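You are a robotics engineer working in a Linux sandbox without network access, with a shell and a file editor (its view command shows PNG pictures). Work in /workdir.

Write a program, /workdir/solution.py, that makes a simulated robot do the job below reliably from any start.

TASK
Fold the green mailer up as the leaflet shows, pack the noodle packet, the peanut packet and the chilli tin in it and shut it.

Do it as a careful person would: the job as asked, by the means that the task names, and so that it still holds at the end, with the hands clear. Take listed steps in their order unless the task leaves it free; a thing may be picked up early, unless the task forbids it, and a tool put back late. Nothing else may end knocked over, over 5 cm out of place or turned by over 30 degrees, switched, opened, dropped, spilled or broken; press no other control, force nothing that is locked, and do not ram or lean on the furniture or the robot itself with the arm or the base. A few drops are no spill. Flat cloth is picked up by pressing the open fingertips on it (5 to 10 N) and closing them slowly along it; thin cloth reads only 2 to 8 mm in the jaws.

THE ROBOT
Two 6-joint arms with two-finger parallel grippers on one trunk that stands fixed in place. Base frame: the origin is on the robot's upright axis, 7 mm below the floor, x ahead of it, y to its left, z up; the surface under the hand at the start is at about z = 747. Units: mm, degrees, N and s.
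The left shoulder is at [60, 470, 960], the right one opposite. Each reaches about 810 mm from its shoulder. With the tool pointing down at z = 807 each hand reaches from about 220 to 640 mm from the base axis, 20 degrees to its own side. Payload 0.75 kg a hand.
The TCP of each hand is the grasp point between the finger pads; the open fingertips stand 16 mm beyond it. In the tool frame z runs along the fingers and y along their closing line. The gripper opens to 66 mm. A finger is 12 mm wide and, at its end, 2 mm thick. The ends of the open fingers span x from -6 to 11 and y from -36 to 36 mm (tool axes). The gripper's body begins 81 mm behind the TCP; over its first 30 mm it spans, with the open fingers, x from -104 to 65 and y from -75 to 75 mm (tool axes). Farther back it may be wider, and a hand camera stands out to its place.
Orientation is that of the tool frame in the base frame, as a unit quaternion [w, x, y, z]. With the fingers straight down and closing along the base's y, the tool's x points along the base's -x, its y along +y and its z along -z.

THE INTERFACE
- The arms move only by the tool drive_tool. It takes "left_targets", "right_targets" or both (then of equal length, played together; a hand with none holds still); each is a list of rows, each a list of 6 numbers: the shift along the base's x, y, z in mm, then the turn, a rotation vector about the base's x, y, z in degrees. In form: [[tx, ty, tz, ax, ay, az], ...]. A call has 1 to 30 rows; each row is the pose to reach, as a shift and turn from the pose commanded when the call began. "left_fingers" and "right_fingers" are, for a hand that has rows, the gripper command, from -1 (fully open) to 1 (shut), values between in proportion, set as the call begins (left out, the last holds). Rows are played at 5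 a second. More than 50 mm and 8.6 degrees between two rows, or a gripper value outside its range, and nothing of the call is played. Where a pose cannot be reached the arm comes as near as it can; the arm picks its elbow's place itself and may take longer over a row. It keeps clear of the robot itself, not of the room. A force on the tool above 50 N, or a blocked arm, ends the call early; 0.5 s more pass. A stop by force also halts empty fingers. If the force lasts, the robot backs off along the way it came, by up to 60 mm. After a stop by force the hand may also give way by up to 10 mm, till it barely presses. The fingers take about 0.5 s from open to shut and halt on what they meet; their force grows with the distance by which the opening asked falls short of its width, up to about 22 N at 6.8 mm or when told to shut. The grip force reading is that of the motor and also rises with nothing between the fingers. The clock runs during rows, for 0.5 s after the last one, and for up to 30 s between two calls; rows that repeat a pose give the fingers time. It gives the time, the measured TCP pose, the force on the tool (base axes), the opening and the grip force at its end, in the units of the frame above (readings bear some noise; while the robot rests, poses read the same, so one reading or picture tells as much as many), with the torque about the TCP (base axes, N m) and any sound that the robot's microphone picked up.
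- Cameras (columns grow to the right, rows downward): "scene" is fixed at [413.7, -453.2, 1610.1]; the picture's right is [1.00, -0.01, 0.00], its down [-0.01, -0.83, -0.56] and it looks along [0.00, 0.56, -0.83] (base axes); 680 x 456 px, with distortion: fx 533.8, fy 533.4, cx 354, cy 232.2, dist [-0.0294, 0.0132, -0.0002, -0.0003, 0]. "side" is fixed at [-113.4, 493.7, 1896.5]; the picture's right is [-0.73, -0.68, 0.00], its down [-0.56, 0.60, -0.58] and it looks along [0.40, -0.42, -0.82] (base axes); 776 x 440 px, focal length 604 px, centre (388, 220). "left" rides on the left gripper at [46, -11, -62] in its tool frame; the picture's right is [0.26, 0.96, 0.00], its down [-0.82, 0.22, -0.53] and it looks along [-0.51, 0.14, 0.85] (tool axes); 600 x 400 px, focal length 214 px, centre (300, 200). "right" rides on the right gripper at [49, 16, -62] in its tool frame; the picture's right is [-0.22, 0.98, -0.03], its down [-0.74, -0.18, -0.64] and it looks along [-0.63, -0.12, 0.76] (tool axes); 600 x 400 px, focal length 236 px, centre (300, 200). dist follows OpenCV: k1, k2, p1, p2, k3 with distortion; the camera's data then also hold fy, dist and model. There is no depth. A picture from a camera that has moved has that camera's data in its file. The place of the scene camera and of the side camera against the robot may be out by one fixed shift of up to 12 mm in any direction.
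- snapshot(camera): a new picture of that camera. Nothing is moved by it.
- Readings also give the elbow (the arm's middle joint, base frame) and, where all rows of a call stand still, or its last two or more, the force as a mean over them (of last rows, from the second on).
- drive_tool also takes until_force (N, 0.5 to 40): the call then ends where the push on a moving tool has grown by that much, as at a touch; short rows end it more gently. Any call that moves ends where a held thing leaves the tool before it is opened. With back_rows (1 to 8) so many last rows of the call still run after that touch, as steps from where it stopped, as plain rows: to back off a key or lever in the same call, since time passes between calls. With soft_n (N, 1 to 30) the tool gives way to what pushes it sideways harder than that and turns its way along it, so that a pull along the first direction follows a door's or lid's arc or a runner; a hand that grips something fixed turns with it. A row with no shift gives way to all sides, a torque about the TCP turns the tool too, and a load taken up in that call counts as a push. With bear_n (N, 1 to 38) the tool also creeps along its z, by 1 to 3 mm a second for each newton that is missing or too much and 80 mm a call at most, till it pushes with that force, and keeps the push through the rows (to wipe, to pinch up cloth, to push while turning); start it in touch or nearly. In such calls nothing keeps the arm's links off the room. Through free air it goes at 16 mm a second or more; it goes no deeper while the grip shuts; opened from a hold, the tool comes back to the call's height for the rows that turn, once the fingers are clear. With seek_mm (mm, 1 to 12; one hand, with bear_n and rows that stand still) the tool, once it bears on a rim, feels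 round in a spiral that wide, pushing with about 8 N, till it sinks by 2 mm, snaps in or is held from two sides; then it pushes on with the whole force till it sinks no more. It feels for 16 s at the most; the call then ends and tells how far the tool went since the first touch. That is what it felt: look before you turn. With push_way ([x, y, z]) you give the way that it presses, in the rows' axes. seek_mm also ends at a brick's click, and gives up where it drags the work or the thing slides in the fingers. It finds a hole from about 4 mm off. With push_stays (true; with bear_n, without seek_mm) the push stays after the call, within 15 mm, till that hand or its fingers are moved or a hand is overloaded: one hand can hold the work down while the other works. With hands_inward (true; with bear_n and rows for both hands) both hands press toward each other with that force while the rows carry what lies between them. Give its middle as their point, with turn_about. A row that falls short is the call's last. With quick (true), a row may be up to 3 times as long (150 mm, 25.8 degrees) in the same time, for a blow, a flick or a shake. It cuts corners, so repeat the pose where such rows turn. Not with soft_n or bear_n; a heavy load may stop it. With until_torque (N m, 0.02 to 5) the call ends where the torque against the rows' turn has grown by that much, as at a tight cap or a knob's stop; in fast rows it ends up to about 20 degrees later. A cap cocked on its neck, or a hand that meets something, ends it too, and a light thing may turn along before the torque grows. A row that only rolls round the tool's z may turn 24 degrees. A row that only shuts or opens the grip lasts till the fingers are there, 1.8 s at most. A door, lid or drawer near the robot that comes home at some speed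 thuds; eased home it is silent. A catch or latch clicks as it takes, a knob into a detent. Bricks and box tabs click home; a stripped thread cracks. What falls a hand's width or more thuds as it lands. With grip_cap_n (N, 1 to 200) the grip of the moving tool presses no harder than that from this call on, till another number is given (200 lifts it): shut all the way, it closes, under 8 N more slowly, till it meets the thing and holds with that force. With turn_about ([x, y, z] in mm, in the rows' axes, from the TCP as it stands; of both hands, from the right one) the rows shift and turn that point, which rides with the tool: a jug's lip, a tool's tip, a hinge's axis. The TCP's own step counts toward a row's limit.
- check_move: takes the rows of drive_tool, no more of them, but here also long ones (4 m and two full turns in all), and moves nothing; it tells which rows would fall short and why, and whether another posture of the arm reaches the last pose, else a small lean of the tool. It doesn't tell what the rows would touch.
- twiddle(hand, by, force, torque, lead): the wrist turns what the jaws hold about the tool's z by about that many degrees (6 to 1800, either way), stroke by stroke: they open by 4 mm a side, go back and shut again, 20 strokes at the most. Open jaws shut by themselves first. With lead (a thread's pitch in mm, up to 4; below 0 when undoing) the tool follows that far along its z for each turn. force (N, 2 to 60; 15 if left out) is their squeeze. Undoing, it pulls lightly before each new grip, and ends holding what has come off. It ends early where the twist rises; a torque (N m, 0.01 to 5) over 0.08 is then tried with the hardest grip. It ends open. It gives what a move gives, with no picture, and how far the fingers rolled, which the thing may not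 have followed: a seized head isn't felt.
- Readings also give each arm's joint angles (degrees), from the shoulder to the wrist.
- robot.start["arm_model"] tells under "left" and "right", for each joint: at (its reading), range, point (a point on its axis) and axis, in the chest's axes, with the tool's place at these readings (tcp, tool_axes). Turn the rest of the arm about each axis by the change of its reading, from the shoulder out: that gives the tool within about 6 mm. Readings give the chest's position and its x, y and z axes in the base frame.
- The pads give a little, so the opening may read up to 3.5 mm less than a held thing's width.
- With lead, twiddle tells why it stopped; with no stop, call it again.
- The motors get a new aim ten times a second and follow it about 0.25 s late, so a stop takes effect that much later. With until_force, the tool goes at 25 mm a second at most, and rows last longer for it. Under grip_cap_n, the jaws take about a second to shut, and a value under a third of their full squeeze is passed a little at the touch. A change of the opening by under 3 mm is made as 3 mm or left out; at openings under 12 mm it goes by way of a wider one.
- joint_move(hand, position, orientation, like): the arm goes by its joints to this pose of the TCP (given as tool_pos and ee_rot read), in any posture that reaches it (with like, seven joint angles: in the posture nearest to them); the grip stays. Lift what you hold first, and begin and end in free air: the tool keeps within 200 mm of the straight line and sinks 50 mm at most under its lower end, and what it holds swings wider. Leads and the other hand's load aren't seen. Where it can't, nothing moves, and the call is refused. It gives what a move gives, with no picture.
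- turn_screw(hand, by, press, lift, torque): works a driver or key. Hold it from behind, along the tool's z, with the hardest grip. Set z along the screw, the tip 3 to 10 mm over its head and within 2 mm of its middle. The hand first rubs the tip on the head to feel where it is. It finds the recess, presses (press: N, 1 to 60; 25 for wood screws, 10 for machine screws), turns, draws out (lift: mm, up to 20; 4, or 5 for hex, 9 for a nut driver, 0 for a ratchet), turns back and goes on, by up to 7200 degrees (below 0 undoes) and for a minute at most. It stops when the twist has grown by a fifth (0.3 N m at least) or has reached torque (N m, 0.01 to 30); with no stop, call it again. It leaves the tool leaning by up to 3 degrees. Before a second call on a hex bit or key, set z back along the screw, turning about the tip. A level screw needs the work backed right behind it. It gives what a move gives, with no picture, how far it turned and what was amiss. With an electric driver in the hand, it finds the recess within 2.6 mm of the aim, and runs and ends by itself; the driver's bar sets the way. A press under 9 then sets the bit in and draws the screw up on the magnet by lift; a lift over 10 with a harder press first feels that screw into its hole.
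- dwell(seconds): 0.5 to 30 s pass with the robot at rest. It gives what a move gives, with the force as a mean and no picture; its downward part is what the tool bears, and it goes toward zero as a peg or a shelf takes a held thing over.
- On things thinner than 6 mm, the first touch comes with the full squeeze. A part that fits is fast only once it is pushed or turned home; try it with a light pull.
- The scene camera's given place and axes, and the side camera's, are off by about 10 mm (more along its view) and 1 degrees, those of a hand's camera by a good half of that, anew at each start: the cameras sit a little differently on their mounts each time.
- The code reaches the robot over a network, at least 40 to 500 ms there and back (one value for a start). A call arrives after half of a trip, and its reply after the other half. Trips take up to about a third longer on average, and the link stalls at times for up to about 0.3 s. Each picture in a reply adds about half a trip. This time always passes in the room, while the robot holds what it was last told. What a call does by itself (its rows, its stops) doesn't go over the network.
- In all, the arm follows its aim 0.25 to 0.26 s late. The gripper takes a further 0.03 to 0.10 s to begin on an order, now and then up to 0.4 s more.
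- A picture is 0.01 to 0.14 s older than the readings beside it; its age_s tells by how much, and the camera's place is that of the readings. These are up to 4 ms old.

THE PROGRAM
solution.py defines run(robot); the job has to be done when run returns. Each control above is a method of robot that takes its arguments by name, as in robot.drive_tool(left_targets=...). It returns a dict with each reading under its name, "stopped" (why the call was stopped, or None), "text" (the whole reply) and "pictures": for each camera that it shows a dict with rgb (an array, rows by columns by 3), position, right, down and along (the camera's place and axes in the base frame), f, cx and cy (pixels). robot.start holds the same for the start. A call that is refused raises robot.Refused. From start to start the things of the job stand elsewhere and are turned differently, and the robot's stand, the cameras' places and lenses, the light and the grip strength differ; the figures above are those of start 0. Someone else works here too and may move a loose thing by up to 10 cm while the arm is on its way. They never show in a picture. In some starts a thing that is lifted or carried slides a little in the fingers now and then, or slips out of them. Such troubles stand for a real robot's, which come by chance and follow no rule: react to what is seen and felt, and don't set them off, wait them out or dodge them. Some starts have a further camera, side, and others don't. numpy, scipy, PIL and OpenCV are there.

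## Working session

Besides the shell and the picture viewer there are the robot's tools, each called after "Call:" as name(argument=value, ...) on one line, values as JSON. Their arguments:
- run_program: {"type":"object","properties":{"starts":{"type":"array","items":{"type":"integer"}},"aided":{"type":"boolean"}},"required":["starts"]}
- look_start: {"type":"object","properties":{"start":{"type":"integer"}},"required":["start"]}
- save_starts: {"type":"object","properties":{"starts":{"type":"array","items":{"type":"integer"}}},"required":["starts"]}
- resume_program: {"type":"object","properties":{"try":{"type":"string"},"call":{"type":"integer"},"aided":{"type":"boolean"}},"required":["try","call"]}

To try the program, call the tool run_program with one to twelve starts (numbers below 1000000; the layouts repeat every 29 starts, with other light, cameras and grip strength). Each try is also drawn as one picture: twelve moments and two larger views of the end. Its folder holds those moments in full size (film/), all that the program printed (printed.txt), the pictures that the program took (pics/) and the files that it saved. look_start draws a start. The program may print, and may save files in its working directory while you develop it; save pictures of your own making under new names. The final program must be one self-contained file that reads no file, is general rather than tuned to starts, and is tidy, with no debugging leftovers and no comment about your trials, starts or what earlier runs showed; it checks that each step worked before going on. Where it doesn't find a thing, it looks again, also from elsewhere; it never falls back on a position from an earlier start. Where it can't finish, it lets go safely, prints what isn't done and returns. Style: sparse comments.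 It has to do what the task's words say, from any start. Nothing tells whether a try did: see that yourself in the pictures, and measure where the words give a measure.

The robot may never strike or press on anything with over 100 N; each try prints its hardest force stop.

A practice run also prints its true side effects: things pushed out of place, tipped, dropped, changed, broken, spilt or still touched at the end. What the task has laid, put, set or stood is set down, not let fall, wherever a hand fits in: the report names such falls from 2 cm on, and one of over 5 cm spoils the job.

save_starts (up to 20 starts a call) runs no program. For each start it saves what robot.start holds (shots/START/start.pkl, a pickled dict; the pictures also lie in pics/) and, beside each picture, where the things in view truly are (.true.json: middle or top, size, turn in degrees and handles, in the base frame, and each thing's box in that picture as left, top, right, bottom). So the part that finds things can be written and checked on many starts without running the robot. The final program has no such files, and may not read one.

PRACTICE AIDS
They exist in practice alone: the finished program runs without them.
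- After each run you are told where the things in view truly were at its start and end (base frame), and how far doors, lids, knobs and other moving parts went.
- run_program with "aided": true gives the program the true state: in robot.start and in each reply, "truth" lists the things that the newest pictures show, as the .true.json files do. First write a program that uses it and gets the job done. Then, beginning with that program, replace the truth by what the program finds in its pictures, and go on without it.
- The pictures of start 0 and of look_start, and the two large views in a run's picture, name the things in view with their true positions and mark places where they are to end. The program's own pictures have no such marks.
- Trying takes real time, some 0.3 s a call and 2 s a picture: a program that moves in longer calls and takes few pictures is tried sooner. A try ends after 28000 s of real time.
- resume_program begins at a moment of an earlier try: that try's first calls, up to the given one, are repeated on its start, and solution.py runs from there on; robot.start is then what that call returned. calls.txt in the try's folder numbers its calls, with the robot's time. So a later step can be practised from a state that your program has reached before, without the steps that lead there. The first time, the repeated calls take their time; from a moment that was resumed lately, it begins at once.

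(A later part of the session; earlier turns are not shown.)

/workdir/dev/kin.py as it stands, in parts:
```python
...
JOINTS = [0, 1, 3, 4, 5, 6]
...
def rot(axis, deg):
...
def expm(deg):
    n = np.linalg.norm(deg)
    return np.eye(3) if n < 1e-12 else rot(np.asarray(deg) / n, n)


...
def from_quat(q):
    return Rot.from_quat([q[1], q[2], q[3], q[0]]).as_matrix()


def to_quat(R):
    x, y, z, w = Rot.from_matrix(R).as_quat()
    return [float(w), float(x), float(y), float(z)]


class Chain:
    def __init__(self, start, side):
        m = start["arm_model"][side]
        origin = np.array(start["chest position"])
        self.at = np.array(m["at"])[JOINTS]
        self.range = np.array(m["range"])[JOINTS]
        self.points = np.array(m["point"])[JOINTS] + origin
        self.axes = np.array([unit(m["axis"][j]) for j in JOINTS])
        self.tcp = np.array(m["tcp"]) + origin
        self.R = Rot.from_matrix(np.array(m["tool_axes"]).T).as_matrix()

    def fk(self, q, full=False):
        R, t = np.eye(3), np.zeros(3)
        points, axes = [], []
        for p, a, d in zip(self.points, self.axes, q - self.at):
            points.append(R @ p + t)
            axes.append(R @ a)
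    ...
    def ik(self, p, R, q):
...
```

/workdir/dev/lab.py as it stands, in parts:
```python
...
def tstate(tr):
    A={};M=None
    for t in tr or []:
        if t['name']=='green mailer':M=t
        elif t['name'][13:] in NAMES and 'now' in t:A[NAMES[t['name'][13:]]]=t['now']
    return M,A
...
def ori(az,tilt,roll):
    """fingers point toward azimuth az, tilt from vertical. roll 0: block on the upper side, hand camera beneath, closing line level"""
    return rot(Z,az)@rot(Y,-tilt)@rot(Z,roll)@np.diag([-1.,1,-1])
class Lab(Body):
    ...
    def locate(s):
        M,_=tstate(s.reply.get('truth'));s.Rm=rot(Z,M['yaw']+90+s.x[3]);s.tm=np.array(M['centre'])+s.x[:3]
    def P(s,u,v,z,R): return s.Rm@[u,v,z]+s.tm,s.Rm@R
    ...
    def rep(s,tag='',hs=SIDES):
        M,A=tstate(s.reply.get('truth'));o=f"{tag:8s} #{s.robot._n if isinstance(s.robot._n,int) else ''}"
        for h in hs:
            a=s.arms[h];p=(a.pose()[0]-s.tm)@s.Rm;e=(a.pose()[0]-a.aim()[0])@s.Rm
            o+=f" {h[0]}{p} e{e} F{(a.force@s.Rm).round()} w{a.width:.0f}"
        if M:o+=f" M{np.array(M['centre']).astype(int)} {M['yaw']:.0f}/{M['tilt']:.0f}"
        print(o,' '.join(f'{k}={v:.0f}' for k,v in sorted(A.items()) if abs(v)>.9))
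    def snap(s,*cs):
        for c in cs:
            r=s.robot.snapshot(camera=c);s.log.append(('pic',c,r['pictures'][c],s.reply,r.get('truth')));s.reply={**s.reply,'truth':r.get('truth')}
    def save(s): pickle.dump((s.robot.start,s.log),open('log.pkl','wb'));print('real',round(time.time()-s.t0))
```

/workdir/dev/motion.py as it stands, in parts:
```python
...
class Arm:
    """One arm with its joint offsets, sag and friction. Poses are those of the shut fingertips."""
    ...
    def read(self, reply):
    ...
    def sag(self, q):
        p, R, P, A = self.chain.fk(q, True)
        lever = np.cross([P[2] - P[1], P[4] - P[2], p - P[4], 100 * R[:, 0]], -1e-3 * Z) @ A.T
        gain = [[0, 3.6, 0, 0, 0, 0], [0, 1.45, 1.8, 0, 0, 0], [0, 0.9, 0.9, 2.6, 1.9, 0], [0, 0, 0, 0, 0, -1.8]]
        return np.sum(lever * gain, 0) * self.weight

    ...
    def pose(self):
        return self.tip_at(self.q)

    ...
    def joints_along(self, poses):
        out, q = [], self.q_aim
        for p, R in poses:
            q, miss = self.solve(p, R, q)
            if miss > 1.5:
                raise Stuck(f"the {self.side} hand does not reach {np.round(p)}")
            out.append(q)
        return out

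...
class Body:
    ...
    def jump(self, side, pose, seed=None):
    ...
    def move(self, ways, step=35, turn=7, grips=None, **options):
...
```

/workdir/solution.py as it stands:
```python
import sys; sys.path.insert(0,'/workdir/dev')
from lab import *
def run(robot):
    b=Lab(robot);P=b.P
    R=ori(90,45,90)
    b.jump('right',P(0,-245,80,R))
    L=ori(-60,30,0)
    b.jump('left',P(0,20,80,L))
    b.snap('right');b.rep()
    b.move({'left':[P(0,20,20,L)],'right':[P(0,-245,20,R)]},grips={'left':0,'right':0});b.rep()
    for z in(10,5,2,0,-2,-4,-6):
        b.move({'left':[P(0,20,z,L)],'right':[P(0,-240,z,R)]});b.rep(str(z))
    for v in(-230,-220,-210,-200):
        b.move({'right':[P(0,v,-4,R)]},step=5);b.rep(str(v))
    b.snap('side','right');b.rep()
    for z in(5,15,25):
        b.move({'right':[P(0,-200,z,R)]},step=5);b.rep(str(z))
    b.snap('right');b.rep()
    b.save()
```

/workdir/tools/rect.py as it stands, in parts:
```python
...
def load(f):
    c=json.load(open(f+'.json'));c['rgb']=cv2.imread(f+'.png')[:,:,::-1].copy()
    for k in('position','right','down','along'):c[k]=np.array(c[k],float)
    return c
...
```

```bash
cd /workdir; python3 - <<'E'
s=open('dev/kin.py').read()
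i=s.index('    def ik(')
s=s[:i].replace('''        self.R = Rot.from_matrix(np.array(m["tool_axes"]).T).as_matrix()
''','''        self.R = Rot.from_matrix(np.array(m["tool_axes"]).T).as_matrix()
        tcp, self.R0, points, axes = self.fk(np.zeros(6), True)
        self.shoulder = points[1]
        self.upper, self.fore = points[2] - points[1], points[4] - points[2]
        self.hand = self.R0.T @ (tcp - points[4])
        self.signs = np.sign(axes[range(6), [2, 1, 1, 0, 1, 0]])
''')+'''    def ik(self, p, R, near):
        """The joint angles nearest to `near`, and by how many degrees they stay inside their ranges."""
        w = p - R @ self.hand - self.shoulder
        a, b, c = np.linalg.norm(self.upper), np.linalg.norm(self.fore), np.linalg.norm(w)
        yaw = np.degrees(np.arctan2(w[1], w[0]))
        rise = np.arcsin(w[2] / c)
        upper = rise + np.arccos(min(1, (a * a + c * c - b * b) / (2 * a * c)))
        fore = rise - np.arccos(min(1, (b * b + c * c - a * a) / (2 * b * c)))
        lift = np.degrees(np.arctan2(self.upper[2], self.upper[0]) - upper)
        pitch = np.degrees(np.arctan2(self.fore[2], self.fore[0]) - fore)
        M = (rot((0, 0, 1), yaw) @ rot((0, 1, 0), pitch)).T @ R @ self.R0.T
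        best = None
        for s in (1, -1):
            wrist = np.degrees([np.arctan2(s * M[1, 0], -s * M[2, 0]), s * np.arccos(np.clip(M[0, 0], -1, 1)),
                                np.arctan2(s * M[0, 1], s * M[0, 2])])
            q = np.r_[yaw, lift, pitch - lift, wrist] * self.signs
            if best is None or np.abs(q - near).sum() < np.abs(best - near).sum():
                best = q
        return best, min((best - self.range[:, 0]).min(), (self.range[:, 1] - best).min(), a + b - c)
'''
open('dev/kin.py','w').write(s)
s=open('dev/motion.py').read()
s=s.replace('miss > 1.5','room < 1.5').replace('miss','room')
open('dev/motion.py','w').write(s)
E
cat > tools/mock.py <<'E'
import sys;sys.path.insert(0,'/workdir/dev')
from kin import *
import pickle,runpy,copy,io,contextlib
class Mock:
    class Refused(Exception):pass
    def __init__(s,st):
        s.start=st;s.r=dict(st);s.ch={h:Chain(st,h) for h in('left','right')};s.q={h:s.ch[h].at.copy() for h in s.ch};s._n=0
        import motion;s.arms={h:motion.Arm(st,h) for h in s.ch};s.qr={h:s.q[h].copy() for h in s.ch}
        for h in s.ch:s.q[h]=s.q[h]-s.arms[h].sag(s.q[h])
    def to(s,h,p,R,near=None):
        q,m=s.ch[h].ik(p,R,s.q[h] if near is None else near)
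        if m<0:print('LIMIT',s._n,h,q.round(),file=sys.stderr)
        if near is None and np.abs(q-s.q[h]).max()>25:print('FAST',s._n,h,s.q[h].round(),q.round(),file=sys.stderr)
        s.q[h]=q;a=s.arms[h];c=q+a.sag(q);s.qr[h]=np.clip(s.qr[h],c-a.friction,c+a.friction)
    def out(s):
        s._n+=1
        for h in s.ch:
            p,R=s.ch[h].fk(s.qr[h]);s.r[h+'_tool_pos']=p.tolist();s.r[h+'_ee_rot']=to_quat(R);s.r[h+'_joint angles']=np.insert(s.qr[h],2,0).tolist()
        return dict(s.r)
    def joint_move(s,hand,position,orientation,like=None):
        s.to(hand,np.array(position),from_quat(orientation),np.array(like)[JOINTS]);return s.out()
    def drive_tool(s,**k):
        for h in s.ch:
            if h+'_targets' in k:
                p,R=s.ch[h].fk(s.q[h]);assert len(k[h+'_targets'])<=30
                for r in k[h+'_targets']:s.to(h,p+r[:3],expm(r[3:])@R)
                if h+'_fingers' in k:s.r[h+'_width']=33*(1-k[h+'_fingers'])
        return s.out()
    def snapshot(s,camera):return s.out()
    def dwell(s,seconds):return s.out()
if __name__=='__main__':
    import os;os.chdir('/tmp')
    st,_=pickle.load(open('/workdir/runs/004_start0/log.pkl','rb'))
    m=Mock(st)
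    with contextlib.redirect_stdout(io.StringIO()): runpy.run_path('/workdir/solution.py')['run'](m)
    print('ok',m._n)
E
sed -i 's/ori(90,45,90)/ori(90,45,-90)/' solution.py; python3 tools/mock.py; sed -i 's/ori(90,45,-90)/ori(90,45,90)/' solution.py; python3 tools/mock.py
```

```text
FAST 3 left [ 61.  44.  67. -19.  41. -21.] [61. 44. 68. 49. 62. 49.]
LIMIT 3 right [  -4.    5.  146.  136. -148.  108.]
FAST 3 right [ -6.   8. 143.  73.  65.  60.] [  -4.    5.  146.  136. -148.  108.]
LIMIT 3 right [  -1.    2.  149.  140. -157.   99.]
LIMIT 3 right [   2.   -1.  152.  154. -166.   80.]
LIMIT 3 right [   7.   -4.  154. -152. -172.   20.]
FAST 3 right [   2.   -1.  152.  154. -166.   80.] [   7.   -4.  154. -152. -172.   20.]
LIMIT 3 right [  13.   -7.  155. -101. -164.  -37.]
FAST 3 right [   7.   -4.  154. -152. -172.   20.] [  13.   -7.  155. -101. -164.  -37.]
LIMIT 3 right [  19.  -10.  155.  -90. -152.  -56.]
LIMIT 3 right [  26.  -12.  155.  -88. -139.  -66.]
LIMIT 3 right [  33.  -14.  153.  -90. -126.  -73.]
LIMIT 3 right [  39.  -14.  151.  -93. -114.  -80.]
FAST 4 left [61. 49. 70. 51. 57. 55.] [ 60.  49.  74. -56. 120. -61.]
FAST 4 right [  58.   18.  102. -171.  -72. -138.] [ 59.  19. 102. -45.  81. -16.]
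LIMIT 5 left [ 61.  48.  82.  42. 153.  11.]
FAST 5 left [ 61.  49.  78. -53. 123. -69.] [ 61.  48.  82.  42. 153.  11.]
LIMIT 5 left [ 62.  48.  87.  25. 155.  30.]
LIMIT 5 left [ 62.  48.  91.   7. 154.  49.]
LIMIT 5 left [ 61.  49.  95.  -9. 150.  67.]
LIMIT 5 left [ 60.  50.  99. -21. 145.  80.]
LIMIT 5 left [ 59.  51. 103. -31. 137.  91.]
LIMIT 5 left [ 56.  52. 106. -38. 129.  98.]
LIMIT 5 left [ 59.  52. 101. -29. 131.  90.]
LIMIT 5 left [ 61.  51.  98. -22. 137.  82.]
LIMIT 5 left [ 61.  50.  95. -13. 143.  72.]
LIMIT 5 left [ 62.  50.  92.  -2. 148.  60.]
LIMIT 5 left [ 62.  50.  88.  11. 150.  45.]
LIMIT 5 left [ 62.  49.  85.  27. 152.  28.]
LIMIT 5 right [  96.   11.  166. -175.  120.   53.]
FAST 5 right [ 90.  24. 170.  62.  73. 135.] [  96.   11.  166. -175.  120.   53.]
LIMIT 5 right [ 101.    4.  160. -179.  107.   52.]
LIMIT 5 right [106.  -0. 154. 178.  98.  48.]
FAST 5 right [ 101.    4.  160. -179.  107.   52.] [106.  -0. 154. 178.  98.  48.]
LIMIT 6 left [ 61.  50.  86.   7. 154. -21.]
FAST 6 left [ 62.  49.  85.  27. 152.  28.] [ 61.  50.  86.   7. 154. -21.]
LIMIT 6 left [ 61.  50.  88.  20. 151. -36.]
LIMIT 6 left [ 61.  50.  88.  20. 151. -36.]
LIMIT 6 left [ 61.  50.  88.  20. 151. -36.]
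LIMIT 6 left [ 61.  50.  88.  20. 151. -36.]
LIMIT 6 left [ 61.  50.  88.  20. 151. -36.]
LIMIT 6 left [ 61.  50.  88.  20. 151. -36.]
LIMIT 6 left [ 61.  50.  88.  20. 151. -36.]
LIMIT 6 left [ 61.  50.  88.  20. 151. -36.]
LIMIT 6 left [ 61.  50.  88.  20. 151. -36.]
LIMIT 6 left [ 61.  50.  88.  20. 151. -36.]
LIMIT 6 left [ 61.  50.  88.  20. 151. -36.]
LIMIT 6 left [ 61.  50.  88.  20. 151. -36.]
LIMIT 6 left [ 61.  50.  88.  20. 151. -36.]
LIMIT 6 left [ 61.  50.  88.  20. 151. -36.]
LIMIT 6 left [ 61.  50.  88.  20. 151. -36.]
LIMIT 6 left [ 61.  50.  88.  20. 151. -36.]
LIMIT 6 left [ 61.  50.  88.  20. 151. -36.]
LIMIT 6 left [ 61.  50.  88.  20. 151. -36.]
LIMIT 6 left [ 61.  50.  88.  20. 151. -36.]
LIMIT 6 left [ 61.  50.  88.  20. 151. -36.]
LIMIT 6 left [ 61.  50.  88.  20. 151. -36.]
LIMIT 6 left [ 61.  50.  88.  20. 151. -36.]
LIMIT 6 left [ 61.  50.  88.  20. 151. -36.]
LIMIT 6 left [ 61.  50.  88.  20. 151. -36.]
LIMIT 6 left [ 61.  50.  88.  20. 151. -36.]
LIMIT 6 left [ 61.  50.  88.  20. 151. -36.]
LIMIT 6 left [ 61.  50.  88.  20. 151. -36.]
LIMIT 6 left [ 61.  50.  88.  20. 151. -36.]
LIMIT 6 left [ 61.  50.  88.  20. 151. -36.]
FAST 6 right [157.  27. 131. 164.  63. -41.] [ 157.   26.  132.  135. -101.   33.]
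LIMIT 6 right [ 157.   28.  130.  143. -105.   41.]
LIMIT 6 right [ 157.   29.  128.  146. -107.   45.]
LIMIT 6 right [ 156.   31.  126.  149. -108.   50.]
LIMIT 6 right [ 155.   32.  123.  152. -110.   55.]
LIMIT 6 right [ 154.   35.  119.  155. -113.   63.]
LIMIT 6 right [ 153.   38.  114.  158. -116.   70.]
LIMIT 6 right [ 152.   41.  108.  160. -119.   78.]
LIMIT 6 right [ 152.   45.  101.  162. -123.   86.]
LIMIT 6 right [ 152.   49.   93.  163. -127.   93.]
LIMIT 6 right [ 152.   53.   86.  164. -131.  100.]
LIMIT 6 right [ 153.   57.   78.  164. -136.  106.]
LIMIT 6 right [ 154.   62.   69.  164. -141.  113.]
LIMIT 6 right [ 155.   67.   59.  164. -147.  119.]
LIMIT 6 right [ 156.   73.   47.  163. -154.  127.]
LIMIT 6 right [ 157.   87.   20.  150. -166.  147.]
FAST 6 right [ 156.   73.   47.  163. -154.  127.] [ 157.   87.   20.  150. -166.  147.]
LIMIT 6 right [ 159.   91.   11.  140. -170.  164.]
LIMIT 6 right [ 161.   91.   11.  143. -171.  167.]
LIMIT 6 right [ 163.   91.   11.  147. -171.  170.]
LIMIT 6 right [ 165.   91.   11.  150. -172.  172.]
LIMIT 6 right [ 167.   91.   11.  155. -172.  174.]
LIMIT 6 right [ 169.   92.   11.  159. -173.  175.]
LIMIT 6 right [ 171.   91.   11.  163. -172.  177.]
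LIMIT 6 right [ 174.   91.   11.  168. -172.  178.]
LIMIT 6 right [ 176.   91.   11.  172. -172.  180.]
LIMIT 6 right [ 178.   91.   11.  176. -171. -179.]
FAST 6 right [ 176.   91.   11.  172. -172.  180.] [ 178.   91.   11.  176. -171. -179.]
LIMIT 6 right [-180.   91.   11.  180. -171. -177.]
FAST 6 right [ 178.   91.   11.  176. -171. -179.] [-180.   91.   11.  180. -171. -177.]
FAST 7 left [ 61.  50.  88.  20. 151. -36.] [ 61.  50.  88.  64. 118. -59.]
LIMIT 7 right [-177.   91.   11.  165. -170. -160.]
LIMIT 7 right [-174.   88.   15.  171. -167. -161.]
LIMIT 7 right [-171.   84.   25.  176. -162. -161.]
FAST 8 left [ 61.  50.  88.  64. 118. -59.] [ 61.  50.  84.  53.  58. -58.]
LIMIT 8 left [ 72.  57.  61.  60. 130. -47.]
LIMIT 8 left [ 73.  58.  62.  59. 136. -43.]
LIMIT 8 left [ 74.  58.  64.  56. 142. -38.]
LIMIT 8 left [ 74.  58.  64.  56. 142. -38.]
LIMIT 8 left [ 74.  58.  64.  56. 142. -38.]
LIMIT 8 left [ 74.  58.  64.  56. 142. -38.]
LIMIT 8 left [ 74.  58.  64.  56. 142. -38.]
LIMIT 8 left [ 74.  58.  64.  56. 142. -38.]
LIMIT 8 left [ 74.  58.  61.  59. 136. -42.]
LIMIT 8 left [ 73.  57.  59.  59. 130. -44.]
LIMIT 8 right [-170.   82.   30.  125. -149. -122.]
FAST 8 right [-171.   84.   25.  176. -162. -161.] [-170.   82.   30.  125. -149. -122.]
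LIMIT 8 right [-170.   79.   37.  124. -147. -117.]
LIMIT 8 right [-169.   76.   46.  124. -144. -112.]
LIMIT 8 right [-169.   73.   54.  124. -140. -107.]
LIMIT 8 right [-169.   70.   62.  124. -137. -103.]
LIMIT 8 right [-169.   67.   71.  123. -132.  -98.]
LIMIT 8 right [-169.   64.   79.  123. -128.  -94.]
LIMIT 8 right [-170.   61.   88.  123. -122.  -89.]
LIMIT 8 right [-171.   59.   96.  122. -116.  -85.]
LIMIT 8 right [-173.   56.  104.  121. -110.  -80.]
LIMIT 8 right [-176.   53.  112.  120. -103.  -74.]
LIMIT 8 right [180.  50. 119. 119. -95. -68.]
FAST 8 right [-176.   53.  112.  120. -103.  -74.] [180.  50. 119. 119. -95. -68.]
FAST 9 left [ 60.  50.  84.  54.  55. -56.] [ 60.  50.  87.  15.  26. -33.]
FAST 9 right [159.  25. 166. 145. -70. -15.] [159.  25. 166.  24. -97. 141.]
LIMIT 9 right [ 174.   45.  164.   39. -108.  142.]
LIMIT 9 right [-174.   49.  161.   49. -111.  146.]
FAST 9 right [ 174.   45.  164.   39. -108.  142.] [-174.   49.  161.   49. -111.  146.]
LIMIT 9 right [-167.   51.  159.   54. -112.  147.]
LIMIT 9 right [-161.   53.  158.   59. -113.  149.]
LIMIT 9 right [-153.   54.  156.   64. -114.  150.]
LIMIT 9 right [-146.   54.  153.   69. -114.  152.]
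LIMIT 9 right [-138.   53.  151.   73. -114.  154.]
LIMIT 9 right [-132.   53.  148.   76. -113.  155.]
LIMIT 9 right [-125.   52.  146.   79. -112.  156.]
LIMIT 9 right [-120.   51.  144.   81. -110.  157.]
LIMIT 9 right [-115.   50.  143.   83. -108.  157.]
LIMIT 9 right [-109.   49.  142.   84. -107.  157.]
FAST 10 left [ 60.  50.  87.  15.  26. -33.] [60. 50. 87. 42. 29. 31.]
LIMIT 10 right [-32.  42. 153.  -1. 128. 116.]
FAST 10 right [-29.  40. 148.  80. -71. 139.] [-32.  42. 153.  -1. 128. 116.]
FAST 11 left [60. 50. 87. 42. 29. 31.] [ 60.  50.  85. -63.  72. -61.]
FAST 11 right [-69.  56. 161. -51.  81. 160.] [-53.  53. 169.  32. -86. 131.]
LIMIT 11 right [   5.   28.  179.   65. -106.  156.]
FAST 11 right [-28.  47. 175.  49. -94. 137.] [   5.   28.  179.   65. -106.  156.]
LIMIT 11 right [  33.   -3.  179.   59. -114. -169.]
FAST 11 right [   5.   28.  179.   65. -106.  156.] [  33.   -3.  179.   59. -114. -169.]
LIMIT 11 right [  53.  -23.  174.   43. -113. -145.]
LIMIT 11 right [  66.  -31.  168.   33. -108. -135.]
LIMIT 11 right [ 128.  -14.   98.   11.  -63. -179.]
LIMIT 11 right [ 126.  -13.  100.   11.  -62. -179.]
LIMIT 11 right [ 125.  -11.  101.   11.  -60. -179.]
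LIMIT 11 right [ 125.  -11.  101.   11.  -60. -179.]
LIMIT 11 right [ 123.  -10.  104.   11.  -59. -179.]
LIMIT 11 right [ 122.   -9.  106.   11.  -58. -179.]
LIMIT 11 right [ 122.   -9.  106.   11.  -58. -179.]
LIMIT 11 right [ 120.   -6.  110.   12.  -57. -179.]
LIMIT 11 right [ 120.   -6.  110.   12.  -57. -179.]
LIMIT 11 right [ 120.   -6.  110.   12.  -57. -179.]
LIMIT 11 right [ 119.   -3.  115.   13.  -59. -179.]
LIMIT 11 right [ 119.   -3.  115.   13.  -59. -179.]
LIMIT 11 right [ 119.   -3.  115.   13.  -59. -179.]
LIMIT 11 right [ 119.   -0.  120.   14.  -59. -178.]
LIMIT 12 left [ 61.  51.  81.  60. 130.  46.]
FAST 12 left [ 62.  50.  85. -64.  64. -60.] [ 61.  51.  81.  60. 130.  46.]
LIMIT 12 right [ 119.   -0.  120. -170. -120.  -17.]
FAST 12 right [ 119.   -0.  120.   14.  -59. -178.] [ 119.   -0.  120. -170. -120.  -17.]
LIMIT 12 right [ 119.   -0.  120. -170. -120.  -17.]
LIMIT 12 right [ 119.   -5.  125. -167. -127.  -20.]
LIMIT 12 right [ 119.  -10.  128. -163. -136.  -24.]
LIMIT 12 right [ 121.  -14.  130. -156. -143.  -31.]
LIMIT 12 right [ 121.  -16.  131. -150. -148.  -35.]
LIMIT 12 right [ 121.  -18.  131. -142. -152.  -41.]
LIMIT 12 right [ 120.  -20.  131. -131. -157.  -50.]
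LIMIT 12 right [ 119.  -21.  131. -115. -161.  -62.]
LIMIT 12 right [ 117.  -21.  130.  -90. -164.  -81.]
LIMIT 12 right [ 115.  -21.  128.  -62. -164. -103.]
FAST 12 right [ 117.  -21.  130.  -90. -164.  -81.] [ 115.  -21.  128.  -62. -164. -103.]
LIMIT 12 right [ 113.  -20.  126.  -38. -163. -119.]
LIMIT 12 right [ 110.  -18.  123.  -18. -160. -132.]
LIMIT 12 right [ 109.  -16.  120.   -3. -157. -139.]
LIMIT 12 right [ 107.  -13.  117.    9. -154. -144.]
LIMIT 12 right [ 106.  -10.  113.   19. -150. -147.]
LIMIT 12 right [ 105.   -7.  110.   26. -147. -148.]
LIMIT 12 right [ 105.   -3.  106.   32. -143. -148.]
LIMIT 12 right [ 106.    0.  101.   38. -140. -148.]
LIMIT 12 right [ 106.    5.   96.   45. -137. -147.]
LIMIT 12 right [ 107.    9.   91.   50. -134. -145.]
LIMIT 12 right [ 108.   13.   85.   55. -132. -143.]
LIMIT 12 right [ 110.   18.   79.   60. -129. -140.]
LIMIT 12 right [ 111.   22.   73.   64. -128. -137.]
LIMIT 12 right [ 113.   27.   66.   68. -126. -133.]
LIMIT 12 right [ 115.   31.   60.   71. -125. -129.]
LIMIT 12 right [ 118.   36.   53.   74. -124. -125.]
LIMIT 12 right [ 120.   40.   46.   77. -124. -121.]
LIMIT 12 right [ 122.   44.   39.   80. -125. -117.]
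LIMIT 12 right [ 124.   48.   31.   82. -126. -112.]
LIMIT 13 left [ 60.  51.  76.  15. 137. -61.]
FAST 13 left [ 60.  51.  76.  66. 125.  36.] [ 60.  51.  76.  15. 137. -61.]
LIMIT 13 left [ 60.  51.  76.  15. 137. -61.]
LIMIT 13 left [ 60.  51.  76.  15. 137. -61.]
LIMIT 13 left [ 60.  51.  76.  15. 137. -61.]
LIMIT 13 left [ 60.  51.  76.  15. 137. -61.]
LIMIT 13 left [ 60.  51.  76.  15. 137. -61.]
LIMIT 13 left [ 60.  51.  76.  15. 137. -61.]
FAST 13 right [ 124.   48.   31.   82. -126. -112.] [126.  40.  47. 156. -13. -83.]
FAST 13 right [ 132.   11.   90.  100.   -4. -172.] [132.   6.  96.  92.  -3. 173.]
FAST 14 left [ 60.  51.  76.  15. 137. -61.] [ 62.  52.  75.  70. 104. -48.]
LIMIT 14 left [ 67.  53.  78.  67. 131. -39.]
LIMIT 14 left [ 68.  53.  80.  64. 137. -34.]
LIMIT 14 left [ 69.  53.  82.  59. 143. -28.]
LIMIT 14 left [ 70.  53.  85.  51. 149. -19.]
LIMIT 14 left [ 70.  54.  88.  39. 153.  -6.]
LIMIT 14 left [ 70.  54.  91.  23. 156.  11.]
LIMIT 14 left [ 70.  55.  95.   4. 156.  30.]
LIMIT 14 left [ 69.  55.  98. -14. 153.  49.]
LIMIT 14 left [ 68.  56. 101. -29. 148.  63.]
LIMIT 14 left [ 68.  56. 101. -29. 148.  63.]
LIMIT 14 left [ 68.  56. 101. -29. 148.  63.]
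LIMIT 14 left [ 68.  56. 101. -29. 148.  63.]
LIMIT 14 left [ 68.  56. 101. -29. 148.  63.]
LIMIT 14 left [ 70.  55.  98. -14. 152.  49.]
LIMIT 14 left [ 71.  54.  94.   3. 154.  32.]
LIMIT 14 left [ 72.  54.  91.  17. 153.  19.]
LIMIT 14 left [ 72.  53.  88.  29. 152.   6.]
LIMIT 14 left [ 72.  52.  85.  38. 149.  -4.]
LIMIT 14 left [ 71.  52.  83.  48. 145. -14.]
LIMIT 14 left [ 70.  52.  81.  54. 140. -22.]
LIMIT 14 left [ 69.  52.  79.  59. 135. -27.]
LIMIT 14 left [ 68.  51.  77.  63. 129. -33.]
FAST 14 right [132.   6.  96.  92.  -3. 173.] [129.   8.  91.  95. 103.  85.]
LIMIT 14 right [116.  42.  11. 160.  99.  36.]
FAST 14 right [117.  27.  44. 148. 113.  46.] [116.  42.  11. 160.  99.  36.]
LIMIT 14 right [115.  41.  11. 169. 100.  35.]
LIMIT 14 right [114.  41.  11. 177. 100.  33.]
LIMIT 14 right [ 114.   40.   11. -174.  100.   32.]
FAST 14 right [114.  41.  11. 177. 100.  33.] [ 114.   40.   11. -174.  100.   32.]
LIMIT 14 right [ 113.   40.   11. -166.  100.   30.]
LIMIT 14 right [ 113.   39.   11. -157.  100.   29.]
LIMIT 14 right [ 113.   39.   11. -149.  100.   27.]
LIMIT 14 right [ 113.   38.   11. -141.  100.   25.]
LIMIT 14 right [ 114.   38.   11. -133.   99.   24.]
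LIMIT 14 right [ 114.   38.   11. -125.   98.   22.]
LIMIT 14 right [ 114.   37.   11. -117.   97.   21.]
LIMIT 14 right [ 114.   38.   11. -117.   93.   24.]
LIMIT 14 right [ 114.   38.   11. -117.   89.   27.]
LIMIT 14 right [ 114.   39.   11. -117.   83.   31.]
LIMIT 14 right [ 114.   39.   11. -117.   83.   31.]
LIMIT 14 right [ 114.   39.   11. -117.   83.   31.]
LIMIT 14 right [ 113.   40.   11. -116.   79.   37.]
LIMIT 14 right [ 113.   40.   11. -116.   79.   37.]
LIMIT 14 right [ 113.   40.   11. -116.   79.   37.]
LIMIT 14 right [ 113.   42.   11. -115.   77.   41.]
LIMIT 14 right [ 113.   42.   11. -115.   77.   41.]
LIMIT 14 right [ 113.   42.   11. -115.   77.   41.]
LIMIT 14 right [ 112.   44.   11. -114.   75.   47.]
LIMIT 14 right [ 112.   44.   11. -114.   75.   47.]
FAST 15 left [ 62.  51.  75.  70. 103. -46.] [ 61.  51.  81.  26.  43. -71.]
LIMIT 15 right [112.  44.  11.  35.  54. 119.]
FAST 15 right [ 112.   44.   11. -114.   75.   47.] [112.  44.  11.  35.  54. 119.]
FAST 15 right [112.  44.  11.  35.  54. 119.] [112.  25.  48.  41.  45. 128.]
LIMIT 15 right [  75.    2.   73. -178.   51.   68.]
FAST 15 right [ 75.  -3.  79. 174.  53.  67.] [  75.    2.   73. -178.   51.   68.]
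FAST 16 left [ 61.  51.  81.  26.  43. -71.] [61. 51. 81. 73. 51. 38.]
FAST 16 right [  83.   24.   43. -142.   43.   85.] [ 81.  19.  50. -84. -52. -48.]
FAST 17 left [61. 51. 81. 73. 51. 38.] [ 61.  51.  76. -50. 114. -64.]
LIMIT 17 left [ 67.  72.  19. -51. 104.   5.]
LIMIT 17 left [ 68.  76.  11. -48. 104.  13.]
LIMIT 17 left [ 69.  76.  11. -44. 102.  18.]
LIMIT 17 left [ 71.  76.  11. -40. 100.  23.]
LIMIT 17 left [ 72.  77.  11. -37.  98.  28.]
LIMIT 17 left [ 73.  78.  11. -32.  97.  34.]
LIMIT 17 left [ 73.  78.  11. -32.  97.  34.]
LIMIT 17 left [ 73.  78.  11. -32.  97.  34.]
LIMIT 17 left [ 73.  78.  11. -32.  97.  34.]
LIMIT 17 left [ 73.  78.  11. -32.  97.  34.]
LIMIT 17 left [ 73.  77.  11. -34.  97.  29.]
LIMIT 17 left [ 72.  77.  11. -36.  97.  25.]
LIMIT 17 left [ 71.  76.  11. -38.  97.  20.]
LIMIT 17 left [ 70.  71.  22. -40.  94.  12.]
FAST 17 right [ 70.  12.  59. -25. -34. -35.] [ 68.  21.  44. -53. -69. -58.]
LIMIT 17 right [ 66.  38.  11. -48. -62. -66.]
FAST 17 right [ 68.  21.  44. -53. -69. -58.] [ 66.  38.  11. -48. -62. -66.]
LIMIT 17 right [ 65.  40.  11. -39. -66. -60.]
LIMIT 17 right [ 64.  40.  11. -30. -70. -55.]
LIMIT 17 right [ 63.  41.  11. -23. -76. -51.]
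LIMIT 17 right [ 63.  41.  11. -16. -81. -49.]
LIMIT 17 right [ 63.  42.  11. -10. -86. -47.]
LIMIT 17 right [ 63.  42.  11.  -4. -92. -46.]
LIMIT 17 right [ 64.  41.  11.   1. -97. -46.]
LIMIT 17 right [  65.   41.   11.    7. -102.  -46.]
LIMIT 17 right [  65.   41.   11.   12. -107.  -47.]
LIMIT 17 right [  66.   40.   11.   18. -112.  -49.]
LIMIT 17 right [  67.   39.   11.   24. -116.  -51.]
LIMIT 17 right [  68.   39.   11.   31. -120.  -54.]
LIMIT 17 right [  70.   38.   11.   38. -123.  -57.]
LIMIT 17 right [  71.   37.   11.   45. -126.  -61.]
LIMIT 17 right [  72.   36.   11.   53. -128.  -66.]
LIMIT 17 right [  72.   37.   11.   57. -124.  -67.]
LIMIT 17 right [  71.   37.   11.   60. -120.  -68.]
LIMIT 17 right [  71.   37.   11.   60. -120.  -68.]
LIMIT 17 right [  71.   38.   11.   61. -116.  -68.]
LIMIT 17 right [  70.   38.   11.   63. -113.  -67.]
LIMIT 17 right [  70.   38.   11.   63. -113.  -67.]
LIMIT 17 right [  69.   39.   11.   66. -107.  -66.]
LIMIT 17 right [  69.   39.   11.   66. -107.  -66.]
LIMIT 17 right [  69.   39.   11.   66. -107.  -66.]
LIMIT 17 right [  69.   41.   11.   68. -102.  -64.]
LIMIT 17 right [  69.   41.   11.   68. -102.  -64.]
LIMIT 17 right [  69.   41.   11.   68. -102.  -64.]
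LIMIT 17 right [ 68.  42.  11.  71. -97. -61.]
LIMIT 18 left [ 60.  53.  68.  49. 138.   8.]
FAST 18 left [ 61.  52.  73. -51. 108. -59.] [ 60.  53.  68.  49. 138.   8.]
LIMIT 18 left [ 58.  54.  63.  57. 135.  -3.]
LIMIT 18 left [ 58.  54.  63.  57. 135.  -3.]
LIMIT 18 left [ 58.  54.  63.  57. 135.  -3.]
LIMIT 18 left [ 58.  54.  63.  57. 135.  -3.]
LIMIT 18 left [ 58.  54.  63.  57. 135.  -3.]
LIMIT 18 left [ 58.  54.  63.  57. 135.  -3.]
LIMIT 18 left [ 58.  54.  63.  57. 135.  -3.]
LIMIT 18 left [ 58.  54.  63.  57. 135.  -3.]
LIMIT 18 left [ 58.  54.  63.  57. 135.  -3.]
LIMIT 18 left [ 58.  54.  63.  57. 135.  -3.]
LIMIT 18 left [ 58.  54.  63.  57. 135.  -3.]
LIMIT 18 left [ 58.  54.  63.  57. 135.  -3.]
LIMIT 18 left [ 58.  54.  63.  57. 135.  -3.]
LIMIT 18 left [ 58.  54.  63.  57. 135.  -3.]
LIMIT 18 left [ 58.  54.  63.  57. 135.  -3.]
LIMIT 18 left [ 58.  54.  63.  57. 135.  -3.]
LIMIT 18 left [ 58.  54.  63.  57. 135.  -3.]
LIMIT 18 left [ 58.  54.  63.  57. 135.  -3.]
LIMIT 18 left [ 58.  54.  63.  57. 135.  -3.]
LIMIT 18 left [ 58.  54.  63.  57. 135.  -3.]
LIMIT 18 left [ 58.  54.  63.  57. 135.  -3.]
LIMIT 18 left [ 58.  54.  63.  57. 135.  -3.]
LIMIT 18 left [ 58.  54.  63.  57. 135.  -3.]
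LIMIT 18 left [ 58.  54.  63.  57. 135.  -3.]
LIMIT 18 left [ 58.  54.  63.  57. 135.  -3.]
LIMIT 18 left [ 58.  54.  63.  57. 135.  -3.]
LIMIT 18 left [ 58.  54.  63.  57. 135.  -3.]
LIMIT 18 left [ 58.  54.  63.  57. 135.  -3.]
LIMIT 18 left [ 58.  54.  63.  57. 135.  -3.]
LIMIT 18 right [  68.   42.   11.  144.   36. -124.]
FAST 18 right [ 68.  42.  11.  71. -97. -61.] [  68.   42.   11.  144.   36. -124.]
LIMIT 18 right [  68.   42.   11.  144.   36. -124.]
FAST 18 right [  68.   42.   11.  144.   36. -124.] [  66.   25.   50.  154.   52. -117.]
LIMIT 18 right [  43.  -17.  138.  180.   77. -165.]
FAST 18 right [  43.  -17.  138.  180.   77. -165.] [  37.  -19.  141. -174.   76. -174.]
LIMIT 18 right [  30.  -21.  143. -167.   74.  177.]
FAST 18 right [  37.  -19.  141. -174.   76. -174.] [  30.  -21.  143. -167.   74.  177.]
FAST 19 left [ 58.  54.  63.  57. 135.  -3.] [ 58.  54.  63.  41. 110. -66.]
FAST 19 right [ 12.  17.  90. -81.  16. 129.] [  9.  16.  92. -93.  44. -87.]
Traceback (most recent call last):
  File "/workdir/tools/mock.py", line 35, in <module>
    with contextlib.redirect_stdout(io.StringIO()): runpy.run_path('/workdir/solution.py')['run'](m)
                                                    ~~~~~~~~~~~~~~~~~~~~~~~~~~~~~~~~~~~~~~~~~~~~~^^^
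  File "/workdir/solution.py", line 12, in run
    b.move({'left':[P(0,20,z,L)],'right':[P(0,-240,z,R)]});b.rep(str(z))
    ~~~~~~^^^^^^^^^^^^^^^^^^^^^^^^^^^^^^^^^^^^^^^^^^^^^^^^
  File "/workdir/dev/motion.py", line 152, in move
    paths[s] = self.arms[s].joints_along(poses)
               ~~~~~~~~~~~~~~~~~~~~~~~~~^^^^^^^
  File "/workdir/dev/motion.py", line 72, in joints_along
    raise Stuck(f"the {self.side} hand does not reach {np.round(p)}")
motion.Stuck: the right hand does not reach [ 327. -357.  738.]
Traceback (most recent call last):
  File "/workdir/tools/mock.py", line 35, in <module>
    with contextlib.redirect_stdout(io.StringIO()): runpy.run_path('/workdir/solution.py')['run'](m)
                                                    ~~~~~~~~~~~~~~~~~~~~~~~~~~~~~~~~~~~~~~~~~~~~~^^^
  File "/workdir/solution.py", line 6, in run
    b.jump('right',P(0,-245,80,R))
    ~~~~~~^^^^^^^^^^^^^^^^^^^^^^^^
  File "/workdir/dev/motion.py", line 109, in jump
    raise Stuck(f"the {side} hand does not reach {np.round(pose[0])}")
motion.Stuck: the right hand does not reach [ 329. -341.  829.]
```

```bash
cd /workdir; sed -i 's/self.fk(np.zeros(6), True)/self.fk(np.array([0, 0, 90.0, 0, 0, 0]), True)/; s/q = np.r_\[yaw, lift, pitch - lift, wrist\]/q = np.r_[yaw, lift, 90 + pitch - lift, wrist]/' dev/kin.py
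cat > mk <<'E'
#!/bin/bash
python3 /workdir/tools/mock.py "$@" 2>&1 | cut -c1-200 > /tmp/mk.txt; head -4 /tmp/mk.txt; [ $(wc -l < /tmp/mk.txt) -gt 4 ] && tail -n +5 /tmp/mk.txt | tail -5; true
E
chmod +x mk; ./mk; sed -i 's/ori(90,45,90)/ori(90,45,-90)/' solution.py; ./mk
```

```text
ok 21
ok 21
```

Call:
run_program(starts=[0], aided=true)

```text
start 0: the program ran to its end; ended at 19 s after 21 calls; force stops 0; side effects: kit box is still touched; picture: runs/007_start0/film.png
truly, at the start (base frame, mm): green mailer middle [368.0, -96.0, 749.0], turned -99.0 degrees; noodle packet middle [299.0, 245.0, 764.0], turned 94.0 degrees; green mailer inside top [372.0, -96.0, 750.0], turned -99.0 degrees; peanut packet middle [365.0, 238.0, 764.0], turned 97.0 degrees; chilli tin middle [504.0, 223.0, 764.0], turned 102.0 degrees; small goods board middle [394.0, 239.0, 751.0], turned -87.0 degrees; green mailer front wall middle [282.0, -81.0, 749.0], turned to 0.0 degrees (shut 90.0, open 0.0); green mailer left front ear middle [302.0, 32.0, 749.0], turned to -0.0 degrees (shut 90.0, open 0.0); green mailer left inner wall middle [400.0, 96.0, 749.0], turned to 0.0 degrees (shut 90.0, open 0.0); green mailer left outer wall middle [389.0, 28.0, 749.0], turned to -0.0 degrees (shut 90.0, open 0.0); green mailer left wall top middle [394.0, 62.0, 749.0], turned to 0.0 degrees (shut 90.0, open 0.0); green mailer right front ear middle [264.0, -195.0, 749.0], turned to -0.0 degrees (shut 90.0, open 0.0); green mailer right outer wall middle [348.0, -219.0, 749.0], turned to -0.0 degrees (shut 90.0, open 0.0); green mailer back wall middle [455.0, -110.0, 749.0], turned to -0.0 degrees (shut 90.0, open 0.0); green mailer left back ear middle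 [472.0, 3.0, 749.0], turned to 0.0 degrees (shut 90.0, open 0.0); green mailer right wall top middle [342.0, -253.0, 749.0], turned to 0.0 degrees (shut 90.0, open 0.0)
truly, at the end (base frame, mm): green mailer middle [379.0, -84.0, 749.0], turned -101.0 degrees; noodle packet middle [299.0, 245.0, 764.0], turned 94.0 degrees; green mailer inside top [383.0, -85.0, 750.0], turned -101.0 degrees; peanut packet middle [365.0, 238.0, 764.0], turned 97.0 degrees; chilli tin middle [504.0, 223.0, 764.0], turned 102.0 degrees; green mailer right inner wall middle [342.0, -275.0, 749.0], turned to -0.0 degrees (shut 90.0, open 0.0); green mailer right wall top middle [349.0, -241.0, 749.0], turned to -0.0 degrees (shut 90.0, open 0.0); green mailer front wall middle [293.0, -68.0, 749.0], turned to 0.0 degrees (shut 90.0, open 0.0); green mailer back wall middle [465.0, -101.0, 749.0], turned to -0.0 degrees (shut 90.0, open 0.0); green mailer right outer wall middle [355.0, -207.0, 749.0], turned to 0.0 degrees (shut 90.0, open 0.0); green mailer left outer wall middle [402.0, 39.0, 749.0], turned to 0.0 degrees (shut 90.0, open 0.0); green mailer left front ear middle [315.0, 45.0, 749.0], turned to 0.0 degrees (shut 90.0, open 0.0); green mailer left back ear middle [486.0, 12.0, 749.0], turned to 0.0 degrees (shut 90.0, open 0.0); green mailer right back ear middle [442.0, -213.0, 749.0], turned to 0.0 degrees (shut 90.0, open 0.0); green mailer right front ear middle [272.0, -181.0, 749.0], turned to 0.0 degrees (shut 90.0, open 0.0); green mailer left wall top middle [409.0, 73.0, 749.0], turned to 0.0 degrees (shut 90.0, open 0.0)
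truly, parts that move: green mailer front wall turns from 90 (shut) to 0 (open) degrees: 0 at the start, 0 to 0 on the way, 0 at the end; green mailer left front ear turns from 90 (shut) to 0 (open) degrees: -0 at the start, -0 to -0 on the way, 0 at the end; green mailer left inner wall turns from 90 (shut) to 0 (open) degrees: 0 at the start, 0 to 0 on the way, 0 at the end; green mailer left outer wall turns from 90 (shut) to 0 (open) degrees: -0 at the start, -0 to -0 on the way, 0 at the end; green mailer left wall top turns from 90 (shut) to 0 (open) degrees: 0 at the start, 0 to 0 on the way, 0 at the end; green mailer right front ear turns from 90 (shut) to 0 (open) degrees: -0 at the start, -0 to -0 on the way, 0 at the end; green mailer right outer wall turns from 90 (shut) to 0 (open) degrees: -0 at the start, -0 to -0 on the way, 0 at the end; green mailer back wall turns from 90 (shut) to 0 (open) degrees: -0 at the start, -0 to -0 on the way, -0 at the end
1.4] F[-1. -0.  2.] w0 r[  -0.2 -244.9   19.9] e[-0.2  0.1 -0.2] F[-3. -1.  4.] w0 M[368 -96 749] -99/0 
10       #6 l[ 0.6 20.3 12. ] e[0.7 0.3 2. ] F[-7.  8.  4.] w0 r[  -0.3 -239.2    9.2] e[-0.3  0.8 -0.9] F[-3. -2.  4.] w0 M[368 -96 749] -99/0 
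5        #7 l[ 0.8 17.9  8.8] e[ 0.8 -2.1  3.8] F[-3.  3.  2.] w0 r[   0.1 -239.4    4.4] e[ 0.1  0.6 -0.7] F[-4.  0.  4.] w0 M[368 -96 749] -99/0 
2        #8 l[ 0.6 18.4  5.3] e[ 0.7 -1.6  3.3] F[ 1. -2.  5.] w0 r[   0.6 -239.7    1.9] e[ 0.6  0.3 -0.2] F[-3. -1.  5.] w0 M[368 -96 749] -99/0 
0        #9 l[ 0.9 18.1  5.3] e[ 1.  -1.9  5.3] F[-7.  8.  4.] w0 r[  -0.2 -239.8   -0.6] e[-0.2  0.2 -0.7] F[ 2. -0.  2.] w0 M[368 -96 749] -99/0 
-2       #10 l[ 1.9 18.   5.1] e[ 1.9 -2.   7.1] F[-1.  2.  7.] w0 r[  -0.1 -239.6   -0.7] e[-0.2  0.3  1.2] F[-5. -3. 10.] w0 M[369 -96 749] -99/0 
-4       #11 l[ 2.2 17.7  5. ] e[ 2.3 -2.3  9. ] F[-6.  6.  9.] w0 r[  -0.1 -239.6   -0.8] e[-0.1  0.3  3.1] F[-7. -6. 16.] w0 M[370 -97 749] -99/0 
-6       #12 l[ 3.4 17.   4.9] e[ 3.5 -3.  10.9] F[-3.  6.  8.] w0 r[   0.  -239.7   -0.9] e[0.  0.2 5. ] F[-8. -9. 22.] w0 M[370 -98 749] -99/0 
-230     #13 l[ 3.4 16.6  5. ] e[ 3.5 -3.4 11. ] F[-4.  6.  8.] w0 r[   3.6 -229.2    0.2] e[3.6 0.8 4.2] F[-3. -2.  2.] w0 M[370 -98 749] -99/0 
-220     #14 l[ 3.5 16.5  4.9] e[ 3.5 -3.5 10.9] F[-4.  5.  8.] w0 r[   3.9 -227.5   -0.7] e[ 3.9 -7.6  3.2] F[-10. -17.  21.] w0 M[370 -98 749] -99/0 
-210     #15 l[11.9 24.1  5.2] e[11.9  4.1 11.2] F[-2.  8.  9.] w0 r[   7.7 -214.8   -0.8] e[ 7.7 -4.9  3.1] F[-3. -9. 13.] w0 M[381 -88 749] -100/0 
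-200     #16 l[16.2 27.7  5.2] e[16.2  7.7 11.2] F[-2.  8.  9.] w0 r[   9.9 -206.9   -0.6] e[ 9.9 -6.9  3.3] F[ -3. -11.  14.] w0 M[386 -80 749] -100/0 
         #18 l[16.2 27.7  5.2] e[16.2  7.7 11.2] F[-2.  8.  9.] w0 r[   9.9 -206.9   -0.6] e[ 9.9 -6.9  3.3] F[ -3. -11.  14.] w0 M[386 -80 749] -100/0 
5        #19 l[ 9.6 21.2  5.3] e[ 9.6  1.2 11.3] F[-0.  3.  7.] w0 r[  -0.9 -200.7    5.2] e[-0.9 -0.7  0.1] F[ 3.  1. -7.] w0 M[379 -84 749] -101/0 
15       #20 l[ 9.2 20.9  5.3] e[ 9.2  0.9 11.3] F[-2.  5.  8.] w0 r[  -0.9 -199.7   16. ] e[-0.9  0.3  0.9] F[ 3.  0. -6.] w0 M[379 -84 749] -101/0 
25       #21 l[ 9.2 20.9  5.3] e[ 9.2  0.9 11.3] F[-2.  5.  8.] w0 r[  -0.7 -200.2   26.2] e[-0.7 -0.3  1.1] F[ 5.  3. -6.] w0 M[379 -84 749] -101/0 
         #22 l[ 9.2 20.9  5.3] e[ 9.2  0.9 11.3] F[-2.  5.  8.] w0 r[  -0.7 -200.2   26.2] e[-0.7 -0.3  1.1] F[ 5.  3. -6.] w0 M[379 -84 749] -101/0 
real 38
```

```bash
cd /workdir; cat >> dev/lab.py <<'E'
    def F(s,u,v,z,R,dy=0,dx=0):
        p,R=s.P(u,v,z,R);return p-R[:,1]*dy-R[:,0]*dx,R
    def ang(s,*names):
        A=tstate(s.reply.get('truth'))[1];return '/'.join(f"{A.get(n,np.nan):.0f}" for n in names)
    def rel(s,h,dy=0):
        M,_=tstate(s.reply.get('truth'));p,R=s.arms[h].pose()
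        return (p+R[:,1]*dy-np.array(M['centre'])-s.x[:3])@rot(Z,M['yaw']+90+s.x[3])
E
cat > solution.py <<'E'
import sys; sys.path.insert(0,'/workdir/dev')
from lab import *
def run(robot):
    b=Lab(robot);P=b.P;F=b.F
    L=ori(-55,25,0)
    b.jump('right',P(0,-245,80,ori(90,45,-90)))
    b.jump('left',P(0,70,80,L))
    b.snap('right')
    b.move({'left':[P(0,70,20,L)]},grips={'left':0})
    b.move({'left':[P(0,70,-14,L)]},step=6);b.rep()
    for tilt,dz in((60,-2),(60,-5),(50,-2),(50,-5),(40,-3),(30,-3),(15,-3),(0,-3)):
        b.locate()
        R=ori(90,tilt,-90);dy=33*np.sign(R[1,1])*-1
        b.move({'right':[F(0,-240,25,R,dy)]})
        b.move({'right':[F(0,-232,3,R,dy),F(0,-230,dz,R,dy)]},step=5)
        print('tilt',tilt,dz,dy,b.arms['right'].force)
        for v,z in((-224,dz),(-218,dz),(-212,dz),(-212,2),(-211,6),(-208,12)):
            b.move({'right':[F(0,v,z,R,dy)]},step=2)
            print('  ',b.rel('right',dy)[1:],b.ang('outerR','topR','innerR'),end='')
        b.move({'right':[F(0,-240,12,R,dy)]},step=10);print(' ->',b.ang('outerR','topR','innerR'))
    b.rep()
    b.save()
E
./mk
```

```text
ok 77
```

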